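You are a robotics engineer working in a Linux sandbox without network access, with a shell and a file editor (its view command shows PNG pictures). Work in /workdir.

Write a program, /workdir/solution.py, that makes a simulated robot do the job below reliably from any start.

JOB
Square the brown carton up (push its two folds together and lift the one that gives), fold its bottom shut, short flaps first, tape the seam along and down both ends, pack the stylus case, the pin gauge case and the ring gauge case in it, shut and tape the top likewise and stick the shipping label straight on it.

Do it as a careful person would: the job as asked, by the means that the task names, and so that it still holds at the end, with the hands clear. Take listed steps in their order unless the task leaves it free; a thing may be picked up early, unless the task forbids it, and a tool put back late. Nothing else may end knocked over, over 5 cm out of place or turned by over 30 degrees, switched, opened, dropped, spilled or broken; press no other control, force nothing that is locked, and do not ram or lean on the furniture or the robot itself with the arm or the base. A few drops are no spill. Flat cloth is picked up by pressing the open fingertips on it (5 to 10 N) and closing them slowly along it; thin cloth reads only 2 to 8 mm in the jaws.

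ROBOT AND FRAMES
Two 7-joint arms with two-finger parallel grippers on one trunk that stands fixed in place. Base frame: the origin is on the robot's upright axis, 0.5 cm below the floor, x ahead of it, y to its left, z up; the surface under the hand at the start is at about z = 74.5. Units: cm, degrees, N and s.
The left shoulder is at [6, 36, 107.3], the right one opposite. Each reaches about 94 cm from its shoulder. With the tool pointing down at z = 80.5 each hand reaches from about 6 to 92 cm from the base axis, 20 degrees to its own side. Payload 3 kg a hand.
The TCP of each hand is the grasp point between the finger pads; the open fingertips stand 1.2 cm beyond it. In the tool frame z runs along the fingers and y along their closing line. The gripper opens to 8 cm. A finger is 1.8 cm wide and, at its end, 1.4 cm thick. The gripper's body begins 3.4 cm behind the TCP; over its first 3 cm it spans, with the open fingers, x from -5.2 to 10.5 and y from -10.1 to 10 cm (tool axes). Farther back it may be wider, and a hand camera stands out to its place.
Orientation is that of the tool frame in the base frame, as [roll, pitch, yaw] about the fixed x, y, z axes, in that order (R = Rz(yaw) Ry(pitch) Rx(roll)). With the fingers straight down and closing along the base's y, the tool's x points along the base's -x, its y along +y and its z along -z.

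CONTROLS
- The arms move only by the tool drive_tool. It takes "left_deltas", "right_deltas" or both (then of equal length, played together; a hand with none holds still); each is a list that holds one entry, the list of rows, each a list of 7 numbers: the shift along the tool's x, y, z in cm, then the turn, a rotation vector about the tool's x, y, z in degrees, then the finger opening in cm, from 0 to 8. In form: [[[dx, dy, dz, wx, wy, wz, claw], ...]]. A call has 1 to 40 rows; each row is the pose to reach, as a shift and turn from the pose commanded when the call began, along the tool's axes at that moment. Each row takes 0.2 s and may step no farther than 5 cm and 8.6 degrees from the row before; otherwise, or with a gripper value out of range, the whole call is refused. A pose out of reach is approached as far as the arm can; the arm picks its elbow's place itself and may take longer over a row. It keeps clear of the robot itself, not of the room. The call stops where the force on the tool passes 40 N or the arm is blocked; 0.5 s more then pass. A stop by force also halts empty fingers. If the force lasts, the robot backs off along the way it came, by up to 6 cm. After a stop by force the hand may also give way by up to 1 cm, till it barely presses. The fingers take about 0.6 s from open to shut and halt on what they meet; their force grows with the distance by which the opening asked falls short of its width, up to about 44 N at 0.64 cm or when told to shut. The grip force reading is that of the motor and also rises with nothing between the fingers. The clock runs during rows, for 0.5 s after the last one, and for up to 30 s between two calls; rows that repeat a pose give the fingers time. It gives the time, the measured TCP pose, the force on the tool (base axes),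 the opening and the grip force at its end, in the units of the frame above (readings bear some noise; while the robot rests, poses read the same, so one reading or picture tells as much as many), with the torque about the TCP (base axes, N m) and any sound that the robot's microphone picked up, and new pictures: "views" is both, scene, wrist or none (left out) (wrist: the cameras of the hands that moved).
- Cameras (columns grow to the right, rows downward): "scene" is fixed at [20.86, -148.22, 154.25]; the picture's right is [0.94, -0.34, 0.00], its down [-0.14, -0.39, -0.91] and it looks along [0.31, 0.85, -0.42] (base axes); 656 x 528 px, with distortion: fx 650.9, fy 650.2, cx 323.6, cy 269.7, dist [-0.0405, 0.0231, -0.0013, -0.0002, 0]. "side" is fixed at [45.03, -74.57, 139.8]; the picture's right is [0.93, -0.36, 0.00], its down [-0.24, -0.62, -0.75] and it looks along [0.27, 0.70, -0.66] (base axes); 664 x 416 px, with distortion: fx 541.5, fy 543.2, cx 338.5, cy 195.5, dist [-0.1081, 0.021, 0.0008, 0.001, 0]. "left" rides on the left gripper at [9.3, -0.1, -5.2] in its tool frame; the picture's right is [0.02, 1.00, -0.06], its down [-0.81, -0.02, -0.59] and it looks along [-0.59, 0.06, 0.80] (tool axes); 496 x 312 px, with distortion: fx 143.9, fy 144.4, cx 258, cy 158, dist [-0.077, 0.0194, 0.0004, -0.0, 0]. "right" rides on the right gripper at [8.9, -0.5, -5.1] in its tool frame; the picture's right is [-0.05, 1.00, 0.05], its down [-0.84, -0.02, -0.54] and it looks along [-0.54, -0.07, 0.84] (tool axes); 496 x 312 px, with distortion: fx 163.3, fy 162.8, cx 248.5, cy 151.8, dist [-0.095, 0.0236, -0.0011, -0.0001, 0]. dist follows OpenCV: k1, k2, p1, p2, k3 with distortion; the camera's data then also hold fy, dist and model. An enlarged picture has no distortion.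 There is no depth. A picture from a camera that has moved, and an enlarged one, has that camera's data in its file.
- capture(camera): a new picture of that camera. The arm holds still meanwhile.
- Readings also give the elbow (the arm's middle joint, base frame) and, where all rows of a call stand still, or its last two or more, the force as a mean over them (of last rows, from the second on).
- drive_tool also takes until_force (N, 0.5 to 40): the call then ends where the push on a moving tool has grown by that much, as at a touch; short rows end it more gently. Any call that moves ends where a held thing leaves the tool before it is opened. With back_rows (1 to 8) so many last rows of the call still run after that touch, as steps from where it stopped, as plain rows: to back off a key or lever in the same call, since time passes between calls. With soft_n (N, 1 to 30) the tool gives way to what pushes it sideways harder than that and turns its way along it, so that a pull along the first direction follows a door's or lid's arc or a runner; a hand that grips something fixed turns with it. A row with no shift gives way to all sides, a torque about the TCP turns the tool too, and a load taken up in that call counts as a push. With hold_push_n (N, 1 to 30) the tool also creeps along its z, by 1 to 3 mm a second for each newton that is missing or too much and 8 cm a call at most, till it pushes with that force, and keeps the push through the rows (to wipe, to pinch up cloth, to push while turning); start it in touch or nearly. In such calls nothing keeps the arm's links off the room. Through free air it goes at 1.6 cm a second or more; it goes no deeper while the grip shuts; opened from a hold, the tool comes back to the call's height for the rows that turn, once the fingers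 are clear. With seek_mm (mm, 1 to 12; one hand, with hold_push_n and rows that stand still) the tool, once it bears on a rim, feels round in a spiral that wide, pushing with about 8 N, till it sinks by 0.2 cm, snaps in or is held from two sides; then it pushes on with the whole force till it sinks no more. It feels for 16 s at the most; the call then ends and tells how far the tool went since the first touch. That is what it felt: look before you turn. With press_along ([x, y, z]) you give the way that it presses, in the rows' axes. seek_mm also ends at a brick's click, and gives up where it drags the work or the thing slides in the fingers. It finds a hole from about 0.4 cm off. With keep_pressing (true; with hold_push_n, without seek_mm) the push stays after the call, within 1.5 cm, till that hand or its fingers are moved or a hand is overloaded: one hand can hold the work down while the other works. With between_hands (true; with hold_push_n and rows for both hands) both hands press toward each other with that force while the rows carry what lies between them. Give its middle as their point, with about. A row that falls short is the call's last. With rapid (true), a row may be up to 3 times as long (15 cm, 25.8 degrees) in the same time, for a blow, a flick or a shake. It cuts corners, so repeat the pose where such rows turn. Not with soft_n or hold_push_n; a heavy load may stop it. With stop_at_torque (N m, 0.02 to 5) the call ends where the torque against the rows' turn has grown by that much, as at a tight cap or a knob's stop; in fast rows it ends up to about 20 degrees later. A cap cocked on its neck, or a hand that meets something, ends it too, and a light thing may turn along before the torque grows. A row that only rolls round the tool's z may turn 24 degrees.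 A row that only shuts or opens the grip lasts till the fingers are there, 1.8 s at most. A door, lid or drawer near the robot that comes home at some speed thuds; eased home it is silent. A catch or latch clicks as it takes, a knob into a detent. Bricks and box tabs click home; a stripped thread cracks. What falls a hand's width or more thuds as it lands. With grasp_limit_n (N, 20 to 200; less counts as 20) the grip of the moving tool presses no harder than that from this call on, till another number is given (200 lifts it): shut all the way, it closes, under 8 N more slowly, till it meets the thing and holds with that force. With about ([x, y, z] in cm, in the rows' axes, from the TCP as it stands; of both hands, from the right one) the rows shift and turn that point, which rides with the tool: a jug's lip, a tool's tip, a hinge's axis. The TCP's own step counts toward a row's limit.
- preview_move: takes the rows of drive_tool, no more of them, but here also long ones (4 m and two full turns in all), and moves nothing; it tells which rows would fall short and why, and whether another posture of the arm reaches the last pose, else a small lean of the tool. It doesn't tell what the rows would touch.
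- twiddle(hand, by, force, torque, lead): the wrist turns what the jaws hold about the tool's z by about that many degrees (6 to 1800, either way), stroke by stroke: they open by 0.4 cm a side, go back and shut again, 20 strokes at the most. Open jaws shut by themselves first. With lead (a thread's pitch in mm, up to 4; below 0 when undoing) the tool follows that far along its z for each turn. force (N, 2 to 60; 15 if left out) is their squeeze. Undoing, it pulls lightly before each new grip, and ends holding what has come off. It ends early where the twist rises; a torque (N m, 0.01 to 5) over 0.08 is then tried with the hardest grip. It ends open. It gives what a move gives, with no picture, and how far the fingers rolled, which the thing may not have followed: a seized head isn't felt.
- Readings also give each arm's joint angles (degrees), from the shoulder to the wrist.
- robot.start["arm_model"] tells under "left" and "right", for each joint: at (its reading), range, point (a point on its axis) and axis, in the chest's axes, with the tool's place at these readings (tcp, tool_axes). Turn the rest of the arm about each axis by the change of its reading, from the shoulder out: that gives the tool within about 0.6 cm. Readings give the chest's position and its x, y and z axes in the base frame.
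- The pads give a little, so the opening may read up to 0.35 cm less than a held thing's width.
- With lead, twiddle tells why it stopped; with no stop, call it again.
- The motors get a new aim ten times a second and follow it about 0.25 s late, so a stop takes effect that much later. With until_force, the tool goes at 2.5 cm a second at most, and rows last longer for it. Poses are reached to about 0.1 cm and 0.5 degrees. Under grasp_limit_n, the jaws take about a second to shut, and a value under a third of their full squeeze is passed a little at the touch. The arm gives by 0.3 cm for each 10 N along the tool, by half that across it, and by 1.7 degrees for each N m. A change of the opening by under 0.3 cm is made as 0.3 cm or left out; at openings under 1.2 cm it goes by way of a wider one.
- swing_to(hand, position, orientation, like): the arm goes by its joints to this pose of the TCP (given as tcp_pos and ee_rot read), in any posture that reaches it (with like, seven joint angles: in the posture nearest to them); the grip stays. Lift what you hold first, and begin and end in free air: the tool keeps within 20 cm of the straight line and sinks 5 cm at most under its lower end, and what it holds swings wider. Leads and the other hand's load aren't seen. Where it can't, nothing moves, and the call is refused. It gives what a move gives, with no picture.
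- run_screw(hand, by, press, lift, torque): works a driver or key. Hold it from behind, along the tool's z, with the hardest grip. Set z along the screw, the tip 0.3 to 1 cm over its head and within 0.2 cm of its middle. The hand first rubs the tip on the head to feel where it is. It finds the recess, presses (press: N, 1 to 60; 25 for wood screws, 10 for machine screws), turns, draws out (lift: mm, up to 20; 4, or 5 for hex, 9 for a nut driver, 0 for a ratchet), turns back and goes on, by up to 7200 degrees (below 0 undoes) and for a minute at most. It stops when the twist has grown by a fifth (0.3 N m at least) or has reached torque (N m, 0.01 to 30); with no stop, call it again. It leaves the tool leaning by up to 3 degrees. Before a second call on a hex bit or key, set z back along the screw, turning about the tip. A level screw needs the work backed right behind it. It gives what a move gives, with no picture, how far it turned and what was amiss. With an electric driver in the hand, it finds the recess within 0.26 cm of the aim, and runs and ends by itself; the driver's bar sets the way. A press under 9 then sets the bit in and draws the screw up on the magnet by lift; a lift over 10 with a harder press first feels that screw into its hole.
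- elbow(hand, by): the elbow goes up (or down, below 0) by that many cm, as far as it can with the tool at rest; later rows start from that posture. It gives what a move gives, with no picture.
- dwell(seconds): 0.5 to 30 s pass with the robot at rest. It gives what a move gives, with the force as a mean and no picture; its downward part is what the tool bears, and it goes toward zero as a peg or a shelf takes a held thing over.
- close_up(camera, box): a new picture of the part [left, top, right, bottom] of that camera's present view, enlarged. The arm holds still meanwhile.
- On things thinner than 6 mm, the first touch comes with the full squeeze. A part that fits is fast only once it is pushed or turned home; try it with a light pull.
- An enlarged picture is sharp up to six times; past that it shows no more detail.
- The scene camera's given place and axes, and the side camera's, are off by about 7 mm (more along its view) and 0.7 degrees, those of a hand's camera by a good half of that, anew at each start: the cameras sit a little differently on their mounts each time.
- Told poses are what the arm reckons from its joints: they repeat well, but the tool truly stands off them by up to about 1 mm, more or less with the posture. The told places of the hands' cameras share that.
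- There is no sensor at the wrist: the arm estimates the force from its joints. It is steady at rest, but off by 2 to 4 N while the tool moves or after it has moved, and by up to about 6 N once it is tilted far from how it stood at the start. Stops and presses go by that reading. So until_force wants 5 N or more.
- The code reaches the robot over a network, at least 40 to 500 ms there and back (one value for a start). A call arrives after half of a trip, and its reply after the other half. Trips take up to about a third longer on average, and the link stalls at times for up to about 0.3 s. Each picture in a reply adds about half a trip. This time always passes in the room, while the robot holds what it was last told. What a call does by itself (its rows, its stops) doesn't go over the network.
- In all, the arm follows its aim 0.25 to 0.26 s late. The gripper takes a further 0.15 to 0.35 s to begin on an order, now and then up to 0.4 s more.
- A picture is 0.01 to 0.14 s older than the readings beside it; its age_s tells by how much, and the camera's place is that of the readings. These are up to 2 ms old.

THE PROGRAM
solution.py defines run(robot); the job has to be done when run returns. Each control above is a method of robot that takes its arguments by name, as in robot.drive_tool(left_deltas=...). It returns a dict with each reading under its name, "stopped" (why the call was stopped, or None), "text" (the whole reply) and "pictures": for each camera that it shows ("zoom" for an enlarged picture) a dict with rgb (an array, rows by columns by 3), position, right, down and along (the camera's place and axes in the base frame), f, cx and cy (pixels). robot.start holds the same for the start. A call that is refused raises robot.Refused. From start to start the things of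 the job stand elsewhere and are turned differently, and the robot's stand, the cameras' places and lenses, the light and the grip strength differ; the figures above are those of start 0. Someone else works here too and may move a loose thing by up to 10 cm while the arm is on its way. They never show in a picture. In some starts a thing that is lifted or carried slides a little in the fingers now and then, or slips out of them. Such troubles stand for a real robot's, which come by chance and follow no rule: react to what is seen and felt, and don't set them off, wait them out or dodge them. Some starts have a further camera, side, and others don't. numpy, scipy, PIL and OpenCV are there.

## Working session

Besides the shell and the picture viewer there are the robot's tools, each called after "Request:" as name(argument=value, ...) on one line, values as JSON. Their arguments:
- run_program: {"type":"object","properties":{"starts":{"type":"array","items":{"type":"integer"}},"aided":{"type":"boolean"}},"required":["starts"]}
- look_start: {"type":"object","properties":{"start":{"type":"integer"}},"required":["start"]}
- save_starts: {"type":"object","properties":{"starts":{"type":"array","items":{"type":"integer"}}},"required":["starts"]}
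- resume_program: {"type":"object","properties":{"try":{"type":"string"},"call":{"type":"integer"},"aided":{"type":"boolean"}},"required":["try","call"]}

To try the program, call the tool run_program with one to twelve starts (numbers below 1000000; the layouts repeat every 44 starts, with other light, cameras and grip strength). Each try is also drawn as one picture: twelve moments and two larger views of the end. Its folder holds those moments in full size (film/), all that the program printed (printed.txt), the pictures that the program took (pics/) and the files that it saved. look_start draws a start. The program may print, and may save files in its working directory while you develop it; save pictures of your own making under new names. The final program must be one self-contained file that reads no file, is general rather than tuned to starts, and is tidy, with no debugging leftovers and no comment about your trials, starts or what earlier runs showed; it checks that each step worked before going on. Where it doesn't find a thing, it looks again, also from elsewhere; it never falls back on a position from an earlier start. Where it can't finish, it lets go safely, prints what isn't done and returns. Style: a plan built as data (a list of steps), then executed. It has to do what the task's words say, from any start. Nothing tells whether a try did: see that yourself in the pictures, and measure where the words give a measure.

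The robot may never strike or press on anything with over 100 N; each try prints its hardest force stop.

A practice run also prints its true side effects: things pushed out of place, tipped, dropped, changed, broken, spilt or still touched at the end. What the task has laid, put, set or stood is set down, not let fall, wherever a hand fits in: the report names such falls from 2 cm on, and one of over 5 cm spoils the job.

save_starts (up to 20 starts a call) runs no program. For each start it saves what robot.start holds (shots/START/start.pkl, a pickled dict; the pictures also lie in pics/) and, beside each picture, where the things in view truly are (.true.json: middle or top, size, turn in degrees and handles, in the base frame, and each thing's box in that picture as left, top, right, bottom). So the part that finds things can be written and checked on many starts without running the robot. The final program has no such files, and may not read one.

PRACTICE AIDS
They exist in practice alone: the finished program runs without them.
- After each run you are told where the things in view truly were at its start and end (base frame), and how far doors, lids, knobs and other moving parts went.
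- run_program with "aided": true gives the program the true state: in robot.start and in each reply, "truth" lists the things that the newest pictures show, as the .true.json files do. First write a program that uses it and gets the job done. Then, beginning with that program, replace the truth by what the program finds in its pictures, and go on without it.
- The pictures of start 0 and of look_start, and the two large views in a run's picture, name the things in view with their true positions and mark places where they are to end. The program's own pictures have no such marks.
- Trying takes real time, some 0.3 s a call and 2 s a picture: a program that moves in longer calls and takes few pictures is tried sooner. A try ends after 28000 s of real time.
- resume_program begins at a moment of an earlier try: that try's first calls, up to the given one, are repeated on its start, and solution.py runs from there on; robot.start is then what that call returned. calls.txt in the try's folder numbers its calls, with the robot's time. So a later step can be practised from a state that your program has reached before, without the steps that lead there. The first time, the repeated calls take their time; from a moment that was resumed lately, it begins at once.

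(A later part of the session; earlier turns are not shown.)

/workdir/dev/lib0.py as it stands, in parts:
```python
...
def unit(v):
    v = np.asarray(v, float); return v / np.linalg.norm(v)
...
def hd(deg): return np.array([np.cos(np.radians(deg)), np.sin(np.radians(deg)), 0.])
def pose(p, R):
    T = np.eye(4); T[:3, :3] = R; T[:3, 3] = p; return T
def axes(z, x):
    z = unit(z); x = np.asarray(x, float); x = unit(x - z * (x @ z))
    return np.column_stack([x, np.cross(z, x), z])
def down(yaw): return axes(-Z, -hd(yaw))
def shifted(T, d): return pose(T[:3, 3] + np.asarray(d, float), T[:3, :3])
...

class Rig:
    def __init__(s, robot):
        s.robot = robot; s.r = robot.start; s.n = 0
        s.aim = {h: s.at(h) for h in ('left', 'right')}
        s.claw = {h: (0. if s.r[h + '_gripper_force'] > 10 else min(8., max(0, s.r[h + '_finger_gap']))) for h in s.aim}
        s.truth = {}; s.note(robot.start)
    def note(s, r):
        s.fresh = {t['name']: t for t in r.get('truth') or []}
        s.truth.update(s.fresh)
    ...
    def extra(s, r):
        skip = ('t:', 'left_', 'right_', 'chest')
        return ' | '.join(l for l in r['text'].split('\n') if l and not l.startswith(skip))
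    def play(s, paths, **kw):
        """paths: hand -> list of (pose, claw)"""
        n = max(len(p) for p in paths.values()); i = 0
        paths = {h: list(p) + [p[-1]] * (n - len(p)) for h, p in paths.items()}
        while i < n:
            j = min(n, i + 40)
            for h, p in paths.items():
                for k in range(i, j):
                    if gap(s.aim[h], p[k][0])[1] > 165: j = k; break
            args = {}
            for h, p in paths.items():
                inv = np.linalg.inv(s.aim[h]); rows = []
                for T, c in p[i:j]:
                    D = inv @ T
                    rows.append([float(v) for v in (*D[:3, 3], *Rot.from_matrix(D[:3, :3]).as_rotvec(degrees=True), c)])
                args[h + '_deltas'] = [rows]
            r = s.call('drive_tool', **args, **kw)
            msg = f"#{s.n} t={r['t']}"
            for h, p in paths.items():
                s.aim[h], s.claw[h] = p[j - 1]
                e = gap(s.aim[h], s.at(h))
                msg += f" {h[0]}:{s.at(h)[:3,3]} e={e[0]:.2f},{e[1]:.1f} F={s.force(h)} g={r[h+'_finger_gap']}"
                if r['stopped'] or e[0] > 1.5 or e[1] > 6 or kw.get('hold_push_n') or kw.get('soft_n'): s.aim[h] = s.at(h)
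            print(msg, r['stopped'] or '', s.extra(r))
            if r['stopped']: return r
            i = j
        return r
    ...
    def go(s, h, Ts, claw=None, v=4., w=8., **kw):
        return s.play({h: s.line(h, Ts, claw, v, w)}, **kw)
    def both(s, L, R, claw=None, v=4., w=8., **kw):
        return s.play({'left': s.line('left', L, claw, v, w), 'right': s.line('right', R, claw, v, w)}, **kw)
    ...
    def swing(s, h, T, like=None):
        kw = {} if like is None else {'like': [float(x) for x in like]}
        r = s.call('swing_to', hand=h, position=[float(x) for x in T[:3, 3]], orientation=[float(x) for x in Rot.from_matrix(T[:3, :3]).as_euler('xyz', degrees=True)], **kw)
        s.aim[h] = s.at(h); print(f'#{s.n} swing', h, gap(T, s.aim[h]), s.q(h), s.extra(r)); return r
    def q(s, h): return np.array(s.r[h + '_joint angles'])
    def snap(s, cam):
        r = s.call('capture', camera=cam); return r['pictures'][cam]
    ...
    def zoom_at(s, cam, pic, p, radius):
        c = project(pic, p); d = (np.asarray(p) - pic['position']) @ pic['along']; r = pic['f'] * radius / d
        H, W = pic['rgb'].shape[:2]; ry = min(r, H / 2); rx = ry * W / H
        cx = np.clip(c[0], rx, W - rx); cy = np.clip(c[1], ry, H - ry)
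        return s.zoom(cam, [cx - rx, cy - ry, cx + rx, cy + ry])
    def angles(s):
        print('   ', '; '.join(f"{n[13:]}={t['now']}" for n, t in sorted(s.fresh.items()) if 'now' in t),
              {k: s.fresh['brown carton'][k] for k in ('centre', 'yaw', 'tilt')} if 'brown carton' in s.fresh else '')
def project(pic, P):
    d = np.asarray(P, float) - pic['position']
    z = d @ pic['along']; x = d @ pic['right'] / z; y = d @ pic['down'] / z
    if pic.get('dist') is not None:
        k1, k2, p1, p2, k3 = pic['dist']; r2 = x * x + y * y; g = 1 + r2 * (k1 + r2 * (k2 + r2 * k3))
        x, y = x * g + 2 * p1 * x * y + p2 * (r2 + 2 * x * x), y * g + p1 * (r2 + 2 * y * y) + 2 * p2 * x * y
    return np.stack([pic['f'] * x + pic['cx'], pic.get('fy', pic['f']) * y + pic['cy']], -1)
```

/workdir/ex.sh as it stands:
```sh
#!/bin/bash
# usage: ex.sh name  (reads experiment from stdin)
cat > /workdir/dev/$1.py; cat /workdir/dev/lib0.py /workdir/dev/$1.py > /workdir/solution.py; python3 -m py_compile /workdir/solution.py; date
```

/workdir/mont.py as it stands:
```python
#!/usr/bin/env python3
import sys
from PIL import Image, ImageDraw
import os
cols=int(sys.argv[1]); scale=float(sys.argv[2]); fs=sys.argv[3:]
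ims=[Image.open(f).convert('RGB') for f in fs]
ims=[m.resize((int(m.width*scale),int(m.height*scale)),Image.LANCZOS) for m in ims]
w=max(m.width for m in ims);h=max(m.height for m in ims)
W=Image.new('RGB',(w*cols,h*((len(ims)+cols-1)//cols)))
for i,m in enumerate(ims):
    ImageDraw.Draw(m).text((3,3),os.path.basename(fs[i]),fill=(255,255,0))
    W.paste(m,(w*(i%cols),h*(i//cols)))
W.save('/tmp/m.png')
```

Request:
run_program(starts=[1], aided=true)

```text
start 1: the program ran to its end; ended at 18 s after 18 calls; force stops 0; side effects: none; picture: runs/004_start1/film.png
truly, at the start (base frame, cm): stylus case middle [55.9, 24.4, 75.4], turned 127.0 degrees; brown carton inside top [61.3, 3.8, 80.9], turned -160.0 degrees; pin gauge case middle [79.9, 12.8, 75.6], turned 36.0 degrees; ring gauge case middle [67.4, 29.4, 75.7], turned -129.0 degrees; shipping label middle [76.0, 38.6, 81.5], turned -48.0 degrees; brown carton left top flap middle [68.2, -5.7, 74.8], turned to 0.0 degrees (shut 90.0, open 0.0); brown carton front top flap middle [65.3, -7.2, 74.2], turned to 0.0 degrees (shut 90.0, open 0.0); brown carton back top flap middle [53.1, -11.7, 75.0], turned to 0.0 degrees (shut 90.0, open 0.0); label feeder middle [77.9, 40.3, 77.8], turned -48.0 degrees; brown carton left wall middle [65.6, 1.3, 74.8], turned to 2.0 degrees (shut 90.0, open 0.0); brown carton right top flap middle [50.0, -12.4, 74.4], turned to -0.0 degrees (shut 90.0, open 0.0); brown carton back wall middle [50.4, -4.3, 75.0], turned to 178.0 degrees (shut 90.0, open 0.0); red tape gun middle [75.2, -26.1, 76.9], turned 39.0 degrees; brown carton right wall middle [47.4, -5.4, 74.4], turned to 2.0 degrees (shut 90.0, open 0.0); yellow lead plug middle [48.3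, 62.8, 74.7], turned 134.0 degrees; brown carton left bottom flap middle [63.0, 8.3, 74.8], turned to 0.0 degrees (shut 90.0, open 0.0)
truly, at the end (base frame, cm): brown carton middle [62.6, 0.2, 74.2], turned -160.0 degrees; stylus case middle [55.9, 24.4, 75.4], turned 127.0 degrees; brown carton inside top [61.3, 3.8, 80.9], turned -160.0 degrees; pin gauge case middle [79.9, 12.8, 75.6], turned 36.0 degrees; ring gauge case middle [67.4, 29.4, 75.7], turned -129.0 degrees; shipping label middle [76.0, 38.6, 81.5], turned -48.0 degrees; red tape gun middle [75.2, -26.1, 76.9], turned 39.0 degrees; label feeder middle [77.9, 40.3, 77.8], turned -48.0 degrees; brown carton left top flap middle [68.2, -5.7, 74.8], turned to 0.0 degrees (shut 90.0, open 0.0); brown carton front top flap middle [65.3, -7.2, 74.2], turned to 0.0 degrees (shut 90.0, open 0.0); yellow lead plug middle [48.3, 62.8, 74.7], turned 134.0 degrees; carton leaflet middle [99.8, 5.4, 87.3], turned -77.0 degrees; brown carton left wall middle [65.6, 1.3, 74.8], turned to 2.0 degrees (shut 90.0, open 0.0); brown carton back top flap middle [53.1, -11.7, 75.0], turned to 0.0 degrees (shut 90.0, open 0.0); brown carton left bottom flap middle [63.0, 8.3, 74.8], turned to 0.0 degrees (shut 90.0, open 0.0); brown carton front bottom flap middle [59.9, 7.5, 74.2], turned to 0.0 degrees (shut 90.0, open 0.0)
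truly, parts that move: brown carton left top flap turns from 90 (shut) to 0 (open) degrees: 0 at the start, 0 to 0 on the way, 0 at the end; brown carton front top flap turns from 90 (shut) to 0 (open) degrees: 0 at the start, 0 to 0 on the way, 0 at the end; brown carton back top flap turns from 90 (shut) to 0 (open) degrees: 0 at the start, 0 to 0 on the way, 0 at the end; brown carton left wall turns from 90 (shut) to 0 (open) degrees: 2 at the start, 2 to 2 on the way, 2 at the end; brown carton right top flap turns from 90 (shut) to 0 (open) degrees: -0 at the start, -0 to -0 on the way, -0 at the end; brown carton back wall turns from 90 (shut) to 0 (open) degrees: 178 at the start, 178 to 178 on the way, 178 at the end; brown carton right wall turns from 90 (shut) to 0 (open) degrees: 2 at the start, 2 to 2 on the way, 2 at the end; brown carton left bottom flap turns from 90 (shut) to 0 (open) degrees: 0 at the start, 0 to 0 on the way, 0 at the end
t the tool's z of: [70.0, -270.0]
#4 t=4.7 r:[ 78.68 -29.15  91.24] e=10.83,0.2 F=[1.9 1.5 0.6] g=8.0  right hand out of reach, approached as far as the arm can: row 1 (row 1: the arm is stretched; short by 3.1 cm and 0.0 degrees) | right joints allow a turn about the tool's z of: [70.0, -260.0]
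#7 t=7.5 r:[ 82.07 -17.17  90.24] e=0.06,0.3 F=[-0.1  0.   0.1] g=8.0  right joints allow a turn about the tool's z of: [60.0, -280.0]
#10 t=10.0 r:[ 77.48 -11.47  91.19] e=0.05,0.2 F=[ 1.3 -1.6 -0.6] g=8.0  right joints allow a turn about the tool's z of: [60.0, -300.0]
#14 t=14.1 r:[ 75.21 -26.01 101.93] e=0.10,0.4 F=[ 0.9 -0.6  0. ] g=8.0  right joints allow a turn about the tool's z of: [140.0, -210.0]
#15 t=16.3 r:[ 83.06 -27.1   95.69] e=8.10,36.6 F=[-0.6  0.6  0.4] g=8.0  right hand out of reach, approached as far as the arm can: row 7 (row 7: the arm is stretched; short by 1.5 cm and 7.0 degrees) | right joints allow a turn about the tool's z of: [180.0, -150.0]
{'name': 'red tape gun', 'centre': [75.2, -26.1, 76.9], 'size': [30.7, 12.5, 5.8], 'yaw': 39.0, 'tilt': 0, 'foot_top_z': [74.0, 79.8], 'handles': [[69.0, -33.3, 76.9]]}
t: 16.3
left_tcp_pos: [56.05, 38.91, 101.09]
left_ee_rot: [180.0, 0.0, -180.0]
left_contact_force: [0.8, 1.2, -0.3]
left_wrist_torque: [-0.28, 0.04, 0.0]
left_finger_gap: 8.0
left_gripper_force: 0.0
left_joint angles: [-3.0, -3.7, -0.3, 132.4, 0.0, 51.3, -3.3]
left_elbow: [12.19, 36.4, 139.4]
right_tcp_pos: [83.06, -27.1, 95.69]
right_ee_rot: [168.7, 5.6, -116.1]
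right_contact_force: [-0.6, 0.6, 0.4]
right_wrist_torque: [-0.1, -0.08, -0.07]
right_finger_gap: 8.0
right_gripper_force: 0.0
right_joint angles: [2.7, 67.6, 4.0, 26.8, 6.8, 92.6, -60.1]
right_elbow: [38.3, -33.89, 111.72]
right hand out of reach, approached as far as the arm can: row 7 (row 7: the arm is stretched; short by 1.5 cm and 7.0 degrees)
right joints allow a turn about the tool's z of: [180.0, -150.0]
chest position: [0.0, 0.01, 107.29]
chest axes: [[1.0, -0.0001, 0.0], [0.0001, 1.0, -0.0001], [0.0, 0.0001, 1.0]]
dict_keys(['stylus case', 'brown carton inside', 'pin gauge case', 'ring gauge case', 'shipping label', 'brown carton left top flap', 'brown carton front top flap', 'brown carton back top flap', 'label feeder', 'brown carton left wall', 'brown carton right top flap', 'brown carton back wall', 'red tape gun', 'brown carton right wall', 'yellow lead plug', 'brown carton left bottom flap', 'brown carton front bottom flap', 'carton leaflet', 'brown carton'])
```

```bash
cd /workdir; R=$(ls -d runs/* | tail -1); cat $R/printed.txt | cut -c1-400; ./mont.py 3 1.3 $R/pics/*zoom*.png
```

```text
{'name': 'red tape gun', 'centre': [75.2, -26.1, 76.9], 'size': [30.7, 12.5, 5.8], 'yaw': 39.0, 'tilt': 0, 'foot_top_z': [74.0, 79.8], 'handles': [[69.0, -33.3, 76.9]]}
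#1 t=2.3 r:[ 78.07 -29.69  91.68] e=0.05,0.2 F=[ 1.4 -0.2  2.1] g=8.0  right joints allow a turn about the tool's z of: [70.0, -270.0]
#4 t=4.7 r:[ 78.68 -29.15  91.24] e=10.83,0.2 F=[1.9 1.5 0.6] g=8.0  right hand out of reach, approached as far as the arm can: row 1 (row 1: the arm is stretched; short by 3.1 cm and 0.0 degrees) | right joints allow a turn about the tool's z of: [70.0, -260.0]
#7 t=7.5 r:[ 82.07 -17.17  90.24] e=0.06,0.3 F=[-0.1  0.   0.1] g=8.0  right joints allow a turn about the tool's z of: [60.0, -280.0]
#10 t=10.0 r:[ 77.48 -11.47  91.19] e=0.05,0.2 F=[ 1.3 -1.6 -0.6] g=8.0  right joints allow a turn about the tool's z of: [60.0, -300.0]
#14 t=14.1 r:[ 75.21 -26.01 101.93] e=0.10,0.4 F=[ 0.9 -0.6  0. ] g=8.0  right joints allow a turn about the tool's z of: [140.0, -210.0]
#15 t=16.3 r:[ 83.06 -27.1   95.69] e=8.10,36.6 F=[-0.6  0.6  0.4] g=8.0  right hand out of reach, approached as far as the arm can: row 7 (row 7: the arm is stretched; short by 1.5 cm and 7.0 degrees) | right joints allow a turn about the tool's z of: [180.0, -150.0]
{'name': 'red tape gun', 'centre': [75.2, -26.1, 76.9], 'size': [30.7, 12.5, 5.8], 'yaw': 39.0, 'tilt': 0, 'foot_top_z': [74.0, 79.8], 'handles': [[69.0, -33.3, 76.9]]}
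t: 16.3
left_tcp_pos: [56.05, 38.91, 101.09]
left_ee_rot: [180.0, 0.0, -180.0]
left_contact_force: [0.8, 1.2, -0.3]
left_wrist_torque: [-0.28, 0.04, 0.0]
left_finger_gap: 8.0
left_gripper_force: 0.0
left_joint angles: [-3.0, -3.7, -0.3, 132.4, 0.0, 51.3, -3.3]
left_elbow: [12.19, 36.4, 139.4]
right_tcp_pos: [83.06, -27.1, 95.69]
right_ee_rot: [168.7, 5.6, -116.1]
right_contact_force: [-0.6, 0.6, 0.4]
right_wrist_torque: [-0.1, -0.08, -0.07]
right_finger_gap: 8.0
right_gripper_force: 0.0
right_joint angles: [2.7, 67.6, 4.0, 26.8, 6.8, 92.6, -60.1]
right_elbow: [38.3, -33.89, 111.72]
right hand out of reach, approached as far as the arm can: row 7 (row 7: the arm is stretched; short by 1.5 cm and 7.0 degrees)
right joints allow a turn about the tool's z of: [180.0, -150.0]
chest position: [0.0, 0.01, 107.29]
chest axes: [[1.0, -0.0001, 0.0], [0.0001, 1.0, -0.0001], [0.0, 0.0001, 1.0]]
dict_keys(['stylus case', 'brown carton inside', 'pin gauge case', 'ring gauge case', 'shipping label', 'brown carton left top flap', 'brown carton front top flap', 'brown carton back top flap', 'label feeder', 'brown carton left wall', 'brown carton right top flap', 'brown carton back wall', 'red tape gun', 'brown carton right wall', 'yellow lead plug', 'brown carton left bottom flap', 'brown car
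```

View /tmp/m.png

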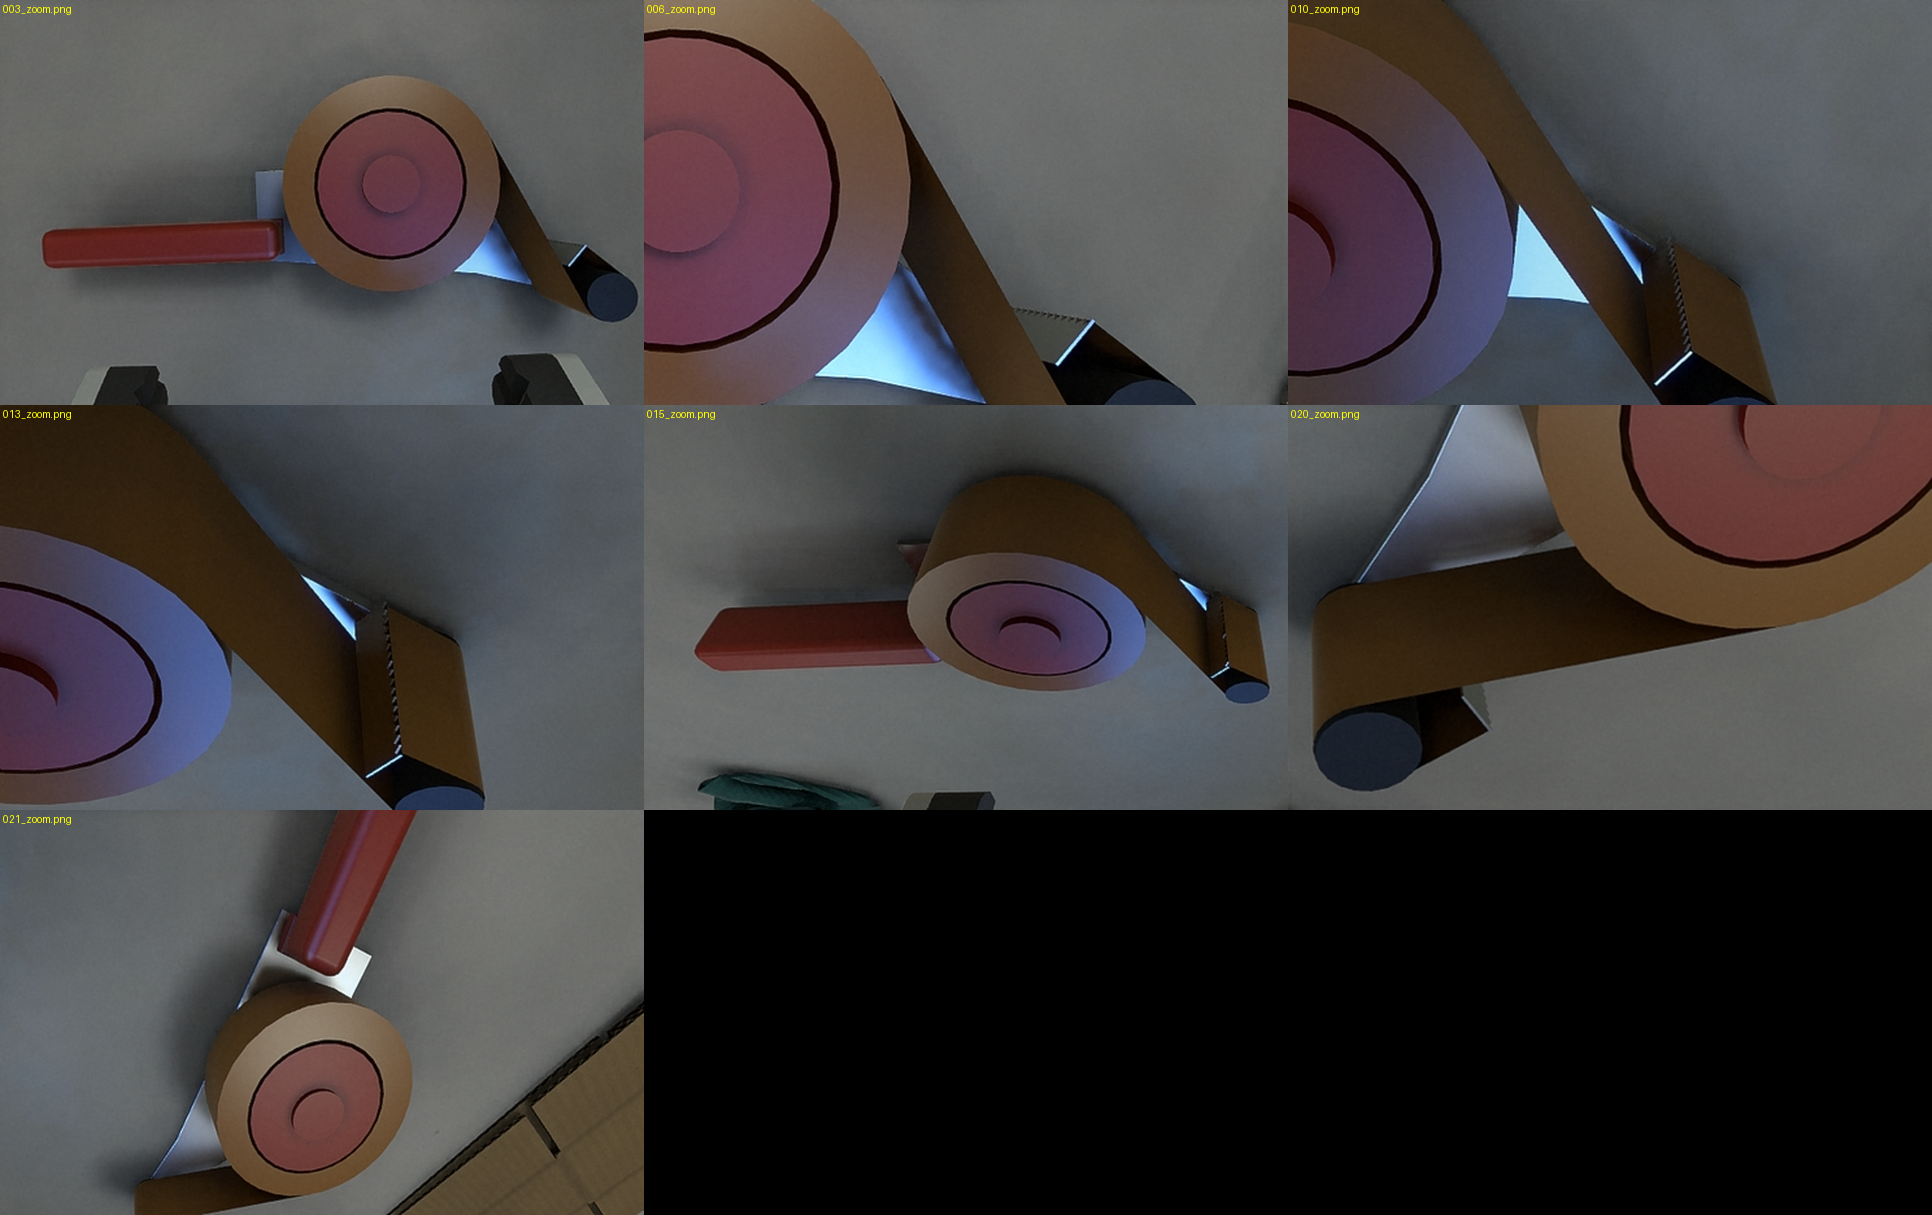

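```bash
cd /workdir && cat > dev/u.py <<'E'
import json, numpy as np, cv2, glob, pickle
from PIL import Image
from lib0 import *
def load(f):
    p=json.load(open(f.replace('.png','.json')))
    for k in ('position','right','down','along','dist'):
        if k in p: p[k]=np.array(p[k],float)
    p['rgb']=np.array(Image.open(f).convert('RGB')); return p
def rays(pic,uv):
    uv=np.asarray(uv,float).reshape(-1,1,2)
    K=np.array([[pic['f'],0,pic['cx']],[0,pic.get('fy',pic['f']),pic['cy']],[0,0,1]])
    xy=cv2.undistortPoints(uv,K,pic.get('dist')).reshape(-1,2)
    return xy[:,:1]*pic['right']+xy[:,1:]*pic['down']+pic['along']
def onz(pic,uv,z):
    d=rays(pic,uv); return pic['position']+d*((z-pic['position'][2])/d[:,2])[:,None]
def tri(obs):
    A=np.zeros((3,3));b=np.zeros(3)
    for pic,uv in obs:
        d=unit(rays(pic,uv)[0]);M=np.eye(3)-np.outer(d,d);A+=M;b+=M@pic['position']
    return np.linalg.solve(A,b)
def ortho(pic,o,u,v,w,h,res,grid=True):
    a,b=np.meshgrid(np.arange(w[0],w[1],1/res),np.arange(h[1],h[0],-1/res))
    uv=project(pic,o+a[...,None]*u+b[...,None]*v).astype(np.float32)
    im=cv2.remap(pic['rgb'],uv[...,0],uv[...,1],cv2.INTER_CUBIC)
    if grid:
      for x in range(int(w[0]),int(w[1])+1):
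        for y in range(int(h[0]),int(h[1])+1):
            cv2.circle(im,(int((x-w[0])*res),int((h[1]-y)*res)),2 if x%5==0 and y%5==0 else 1,(255,255,0),-1)
        cv2.putText(im,str(x),(int((x-w[0])*res)-6,12),0,.35,(0,255,0))
      for y in range(int(h[0]),int(h[1])+1): cv2.putText(im,str(y),(0,int((h[1]-y)*res)+3),0,.35,(0,255,0))
    return im
def truth(i):
    T={}
    for f in glob.glob(f'/workdir/shots/{i}/pics/*.true.json'):
        for k,v in json.load(open(f)).items():
            if isinstance(v,list):
                for x in v: T[x['name']]=x
    return T
E
cd dev; python3 -c "
from u import *
p=load('../runs/004_start1/pics/003_zoom.png')
u=hd(39);v=np.cross(Z,u)
a=ortho(p,np.array([69,-33.3,79.3]),u,v,(-8,26),(-5,11),45)
Image.fromarray(np.clip(a*1.6,0,255).astype(np.uint8)).save('/tmp/m.png')
q=load('../runs/004_start1/pics/015_zoom.png')
for A,B in [((612,297),(1247-644,692-405)),((391,184),(1030-644,637-405)),((586,246),(1228-644,667-405))]:
    P=tri([(p,np.array(A)/1.3),(q,np.array(B)/1.3)])-[69,-33.3,76.9];print(P@u,P@v,P[2])
for i in range(40):
    T=truth(i);c=T['brown carton inside'];z=T['shipping label']['centre'][2]-7.5
    print(i,c['top'][:2],c['size'],T.get('brown carton',{}).get('size'),c['yaw'],round(z,1),[(T[k]['centre'][:2],T[k]['yaw']) for k in ('shipping label','red tape gun','carton leaflet') if k in T], set(T)-set(truth(0))-{k for k in T if 'carton' in k or 'gun' in k} or '')
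"
```

```text
23.178420596123836 -3.61641324416155 2.6811281500659447
12.691920898582255 2.6058976512597227 2.657790455787051
22.069452729943425 -1.0432355341079969 2.604647343415067
0 [65.4, -18.0] [19.4, 12.2] [20.6, 9.7, 0.4] -71.0 74.5 [([76.4, 17.5], -68.0)] 
1 [61.3, 3.8] [18.2, 11.9] None -160.0 74.0 [([76.0, 38.6], -48.0), ([75.2, -26.1], 39.0)] 
2 [60.2, -13.2] [18.5, 13.2] [19.7, 10.1, 0.4] -87.0 74.9 [([86.7, 12.5], -100.0)] 
3 [62.6, -6.6] [18.1, 13.0] [19.2, 9.5, 0.4] 116.0 74.3 [([82.6, 29.8], -47.0)] 
4 [68.1, -6.0] [18.8, 12.9] None 158.0 73.1 [([68.1, 29.5], -83.0)] 
5 [56.9, -10.7] [17.5, 13.3] [18.7, 10.3, 0.4] -91.0 74.4 [([87.5, 18.3], -100.0), ([58.0, -43.9], 33.0)] 
6 [61.4, -19.2] [16.7, 11.6] [17.9, 9.4, 0.4] -107.0 74.6 [([77.2, 11.9], -93.0)] 
7 [67.2, -22.2] [17.6, 14.1] [18.8, 9.2, 0.4] -48.0 73.8 [([79.0, 15.7], -68.0)] 
8 [71.7, -9.3] [16.0, 14.1] None -85.0 73.8 [([85.3, 17.1], -96.0)] 
9 [66.2, -13.9] [19.8, 13.8] [21.0, 10.2, 0.4] -104.0 73.6 [([83.6, 21.0], -98.0)] 
10 [51.9, -15.5] [16.3, 13.0] None 177.0 73.5 [([82.1, 12.3], -114.0), ([54.7, -46.3], 46.0), ([86.3, -38.7], -102.0)] 
11 [66.9, -11.0] [17.0, 12.9] None 167.0 74.1 [([79.1, 20.4], -67.0)] 
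12 [62.0, -23.7] [19.5, 12.8] None 166.0 73.0 [([83.6, 8.4], -95.0), ([57.3, -54.5], 30.0)] 
13 [66.8, -7.2] [16.3, 13.8] None -105.0 73.4 [([80.0, 23.4], -92.0), ([69.3, -43.4], -14.0)] 
14 [67.4, 2.2] [16.0, 14.2] None -80.0 74.6 [([76.5, 26.0], -77.0)] 
15 [62.0, -14.7] [17.5, 11.5] [18.7, 9.1, 0.4] -133.0 73.9 [([86.3, 14.2], -117.0)] 
16 [72.7, -5.8] [18.1, 13.8] [19.2, 9.3, 0.4] -176.0 74.5 [([82.6, 28.8], -56.0)] 
17 [64.5, -16.3] [18.3, 13.8] [19.5, 9.2, 0.4] -76.0 74.0 [([88.2, 16.2], -72.0)] 
18 [63.8, -14.6] [18.6, 13.6] None -148.0 74.8 [([72.4, 17.9], -79.0)] 
19 [49.2, -7.9] [16.6, 13.5] [17.7, 9.4, 0.4] -88.0 74.7 [([76.7, 23.8], -106.0)] 
20 [60.4, -5.7] [18.3, 14.2] [19.4, 10.2, 0.4] -82.0 74.2 [([68.1, 29.2], -62.0), ([77.1, -42.7], -15.0)] 
21 [57.8, -27.3] [18.5, 13.1] None -167.0 74.0 [([76.2, 5.0], -102.0)] 
22 [54.3, -11.1] [16.9, 11.5] [18.0, 9.1, 0.4] -82.0 73.6 [([70.3, 23.7], -77.0)] 
23 [59.4, -21.0] [19.4, 12.1] None -130.0 74.3 [([82.3, 19.3], -59.0)] 
24 [53.7, -18.6] [17.4, 13.8] [18.6, 9.5, 0.4] -111.0 73.1 [([74.1, 23.2], -99.0)] 
25 [58.2, -28.3] [17.6, 12.6] [18.8, 10.2, 0.4] -123.0 75.0 [([77.3, 6.3], -117.0)] 
26 [47.3, -28.0] [16.5, 13.6] [17.7, 9.0, 0.4] -29.0 73.3 [([77.6, 3.6], -94.0)] 
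27 [65.0, -15.3] [16.6, 13.0] [17.8, 9.1, 0.4] -108.0 74.7 [([82.3, 14.2], -86.0)] 
28 [58.7, -13.4] [17.6, 12.6] [18.8, 8.8, 0.4] -54.0 74.1 [([65.4, 26.3], -52.0)] 
29 [54.2, -15.5] [16.8, 12.9] [18.0, 10.3, 0.4] -103.0 73.6 [([87.7, 13.6], -89.0), ([59.0, -50.7], 33.0)] 
30 [70.2, -21.8] [19.5, 12.8] [20.7, 9.8, 0.4] -108.0 73.8 [([75.2, 14.2], -93.0)] 
31 [50.5, 5.8] [16.2, 11.7] [17.4, 8.8, 0.4] -78.0 74.1 [([87.7, 26.3], -90.0)] {'green lead plug'}
32 [58.3, -25.1] [17.7, 13.8] [18.9, 8.7, 0.4] -82.0 73.7 [([82.8, 13.3], -124.0)] 
33 [65.3, -10.1] [16.9, 14.3] [18.1, 9.7, 0.4] -101.0 75.0 [([90.4, 15.1], -73.0)] 
34 [64.0, -21.1] [17.2, 13.7] [18.4, 10.2, 0.4] -83.0 74.1 [([70.9, 17.5], -111.0), ([57.4, -56.4], -20.0)] 
35 [60.3, -24.4] [17.3, 14.2] [18.4, 8.9, 0.4] -100.0 74.7 [([81.5, 3.2], -108.0)] 
36 [64.2, -8.2] [16.3, 11.5] [17.5, 10.3, 0.4] -99.0 74.5 [([79.2, 28.9], -98.0)] 
37 [57.0, -4.0] [18.5, 13.7] [19.7, 10.2, 0.4] -109.0 73.6 [([81.4, 29.3], -49.0)] 
38 [73.2, 5.2] [17.5, 13.2] [18.7, 9.1, 0.4] -141.0 73.5 [([74.7, 41.6], -72.0), ([74.4, -22.6], 36.0)] 
39 [63.4, -34.7] [19.6, 13.0] [20.8, 8.9, 0.4] -97.0 73.3 [([80.2, -5.9], -97.0), ([53.9, -67.6], 6.0)] 
```

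View /tmp/m.png

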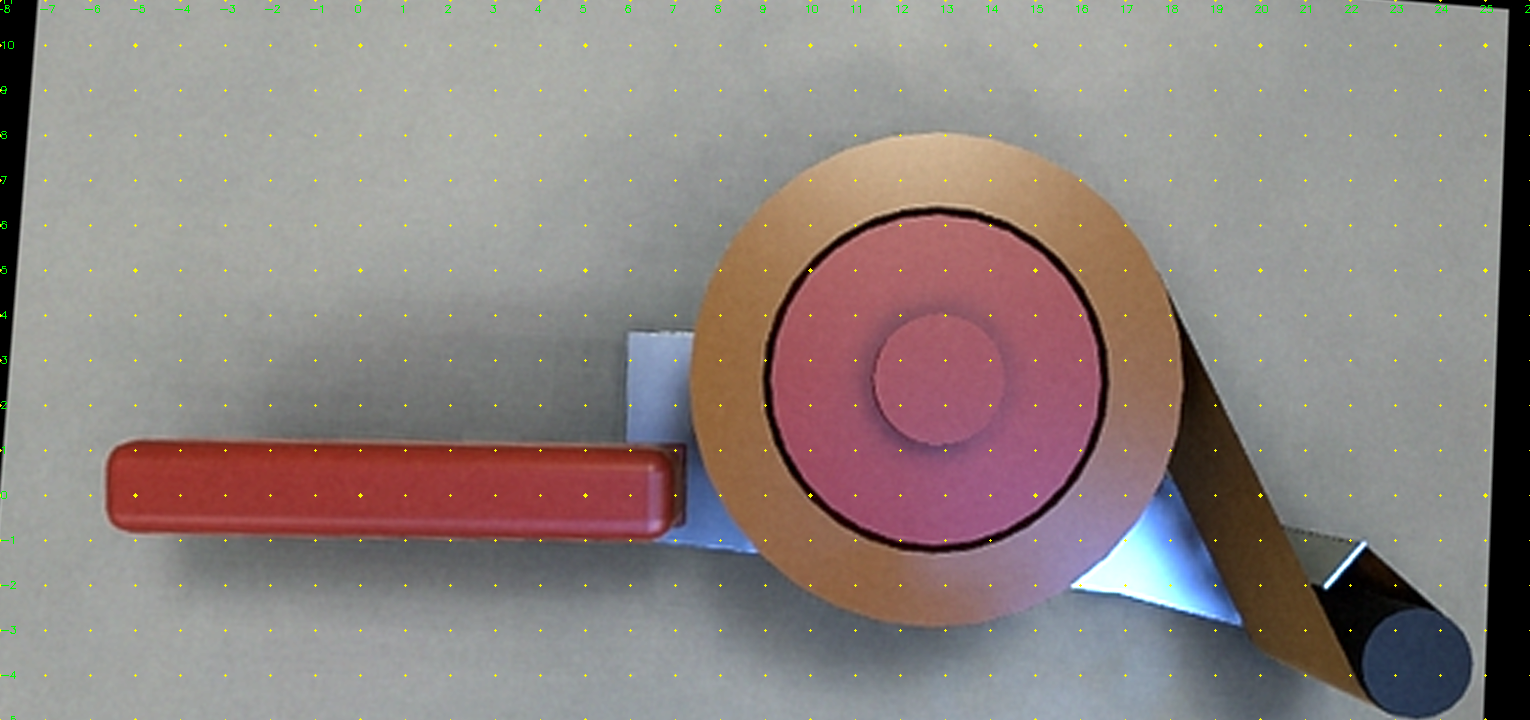

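```bash
cd /workdir && python3 - <<'E'
s=open('dev/lib0.py').read()
s=s.replace("class Rig:","def log(*a):\n    with open('log.txt', 'a') as f: print(*a, file=f)\nclass Rig:")
s=s.replace("print(msg","log(msg").replace("print(f'#","log(f'#").replace("print('   '","log('   '")
s=s.replace("if l and not l.startswith(skip))","if l and not l.startswith(skip) and 'joints allow' not in l)")
open('dev/lib0.py','w').write(s)
E
cat > last.sh <<'E'
#!/bin/bash
ls -d /workdir/runs/* | sort -V | tail -${1:-1}
E
chmod +x last.sh
./ex.sh e2 <<'E'
def run(robot):
    g = Rig(robot)
    t = g.truth['brown carton']; log(t, g.truth['brown carton inside'])
    for k,v in g.truth.items():
        if 'pivot' in v: log(v)
    c = np.array(t['centre']); e = hd(t['yaw']); z0 = t['foot_top_z'][0]; c[2] = z0
    L = t['size'][0]; W = g.truth['brown carton inside']['size'][1] + 0.8
    a = np.cross(Z, e)
    A = c - e * L / 2; Hn = c + e * L / 2
    # hand pictures
    g.both(pose([55, 12, 95], down(0)), pose([55, -18, 96], axes(-Z * .5 - e, -Z)))
    pic = g.snap('right'); g.zoom_at('right', pic, np.array([53, 12, 104]), 13)
    g.go('left', pose([55, 12, 95], down(-90)))
    g.zoom_at('right', pic, np.array([53, 12, 104]), 13)
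    RL = axes(-Z + e * np.tan(np.radians(15)), -e); RR = axes(-Z, e)
    g.both(pose(A - 2.5 * e + 8 * Z, RL), pose(Hn + (W + 2.5) * e + 8 * Z, RR))
    g.both(pose(A - 2.5 * e + 2.5 * Z, RL), pose(Hn + (W + 2.5) * e + 2.5 * Z, RR))
    for h in ('left', 'right'):
        g.go(h, shifted(g.aim[h], -3 * Z), v=.2, until_force=6)
        g.go(h, shifted(g.aim[h], .15 * Z))
    g.go('left', shifted(g.aim['left'], 1.4 * e), v=.3)
    g.go('right', shifted(g.aim['right'], -4 * e), v=.2, until_force=6, views='scene'); g.angles()
    T0 = g.aim['right']; r = W
    pic = g.r['pictures']['scene']
    for th0 in range(0, 60, 15):
        g.go('right', [shifted(T0, (r - .2) * (e * np.cos(x) + Z * np.sin(x)) - r * e) for x in np.radians(np.arange(th0 + 3, th0 + 16, 3))])
        g.angles(); g.zoom_at('scene', pic, Hn + 5 * Z, 20); g.angles()
    g.go('right', shifted(g.aim['right'], 10 * e), v=1)
    g.zoom_at('scene', pic, Hn + 5 * Z, 20); g.angles()
E
```

```text
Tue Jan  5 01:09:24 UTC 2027
```

Request:
run_program(starts=[2], aided=true)

```text
start 2: the program ran to its end; ended at 38 s after 23 calls; force stops 1, the hardest at 65 N; side effects: the hand isn't clear of parcel pins; picture: runs/005_start2/film.png
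truly, at the start (base frame, cm): brown carton middle [64.6, -13.0, 75.0], turned -87.0 degrees; stylus case middle [64.8, 15.0, 76.2], turned -15.0 degrees; brown carton inside top [60.2, -13.2, 82.4], turned -87.0 degrees; pin gauge case middle [62.2, 3.1, 76.4], turned -134.0 degrees; ring gauge case middle [76.2, 5.6, 76.5], turned -95.0 degrees; shipping label middle [86.7, 12.5, 82.4], turned -100.0 degrees; brown carton back bottom flap middle [56.6, -27.9, 75.9], turned to 0.0 degrees (shut 90.0, open 0.0); brown carton right bottom flap middle [57.2, -30.5, 75.3], turned to -0.0 degrees (shut 90.0, open 0.0); brown carton back wall middle [65.3, -27.4, 75.9], turned to 178.0 degrees (shut 90.0, open 0.0); brown carton right wall middle [65.5, -30.1, 75.3], turned to 2.0 degrees (shut 90.0, open 0.0); brown carton front bottom flap middle [55.9, -13.5, 75.0], turned to 0.0 degrees (shut 90.0, open 0.0); brown carton left bottom flap middle [56.1, -10.8, 75.7], turned to 0.0 degrees (shut 90.0, open 0.0); brown carton back top flap middle [74.0, -27.0, 75.9], turned to 0.0 degrees (shut 90.0, open 0.0); brown carton right top flap middle [73.8, -29.6, 75.3], turned to -0.0 degrees (shut 90.0, open 0.0); brown carton left wall middle [64.5, -10.4, 75.7], turned to 2.0 degrees (shut 90.0, open 0.0); brown carton front top flap middle [73.3, -12.6, 75.0], turned to 0.0 degrees (shut 90.0, open 0.0)
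truly, at the end (base frame, cm): brown carton middle [64.2, -10.0, 75.0], turned -87.0 degrees; stylus case middle [64.8, 15.0, 76.2], turned -15.0 degrees; brown carton inside top [59.8, -10.2, 82.4], turned -87.0 degrees; pin gauge case middle [62.2, 4.3, 76.4], turned -141.0 degrees; ring gauge case middle [76.2, 5.6, 76.5], turned -95.0 degrees; shipping label middle [86.7, 12.5, 82.4], turned -100.0 degrees; brown carton left wall middle [64.0, -7.3, 75.7], turned to 2.0 degrees (shut 90.0, open 0.0); brown carton left top flap middle [72.3, -6.9, 75.7], turned to 0.0 degrees (shut 90.0, open 0.0); brown carton left bottom flap middle [55.7, -7.8, 75.7], turned to 0.0 degrees (shut 90.0, open 0.0); brown carton front top flap middle [72.9, -9.5, 75.0], turned to 0.0 degrees (shut 90.0, open 0.0); brown carton front bottom flap middle [55.5, -10.4, 75.0], turned to 0.0 degrees (shut 90.0, open 0.0); brown carton right wall middle [65.1, -27.0, 75.3], turned to 2.0 degrees (shut 90.0, open 0.0); brown carton back wall middle [65.0, -24.4, 75.9], turned to 178.0 degrees (shut 90.0, open 0.0); brown carton right top flap middle [73.4, -26.5, 75.3], turned to -0.0 degrees (shut 90.0, open 0.0); brown carton right bottom flap middle [56.8, -27.5, 75.3], turned to -0.0 degrees (shut 90.0, open 0.0); brown carton back top flap middle [73.7, -23.9, 75.9], turned to 0.0 degrees (shut 90.0, open 0.0)
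truly, parts that move: brown carton back bottom flap turns from 90 (shut) to 0 (open) degrees: 0 at the start, 0 to 0 on the way, 0 at the end; brown carton right bottom flap turns from 90 (shut) to 0 (open) degrees: -0 at the start, -0 to -0 on the way, -0 at the end; brown carton back wall turns from 90 (shut) to 0 (open) degrees: 178 at the start, 178 to 178 on the way, 178 at the end; brown carton right wall turns from 90 (shut) to 0 (open) degrees: 2 at the start, 2 to 2 on the way, 2 at the end; brown carton front bottom flap turns from 90 (shut) to 0 (open) degrees: 0 at the start, 0 to 0 on the way, 0 at the end; brown carton left bottom flap turns from 90 (shut) to 0 (open) degrees: 0 at the start, 0 to 0 on the way, 0 at the end; brown carton back top flap turns from 90 (shut) to 0 (open) degrees: 0 at the start, 0 to 0 on the way, 0 at the end; brown carton right top flap turns from 90 (shut) to 0 (open) degrees: -0 at the start, -0 to -0 on the way, -0 at the end
```

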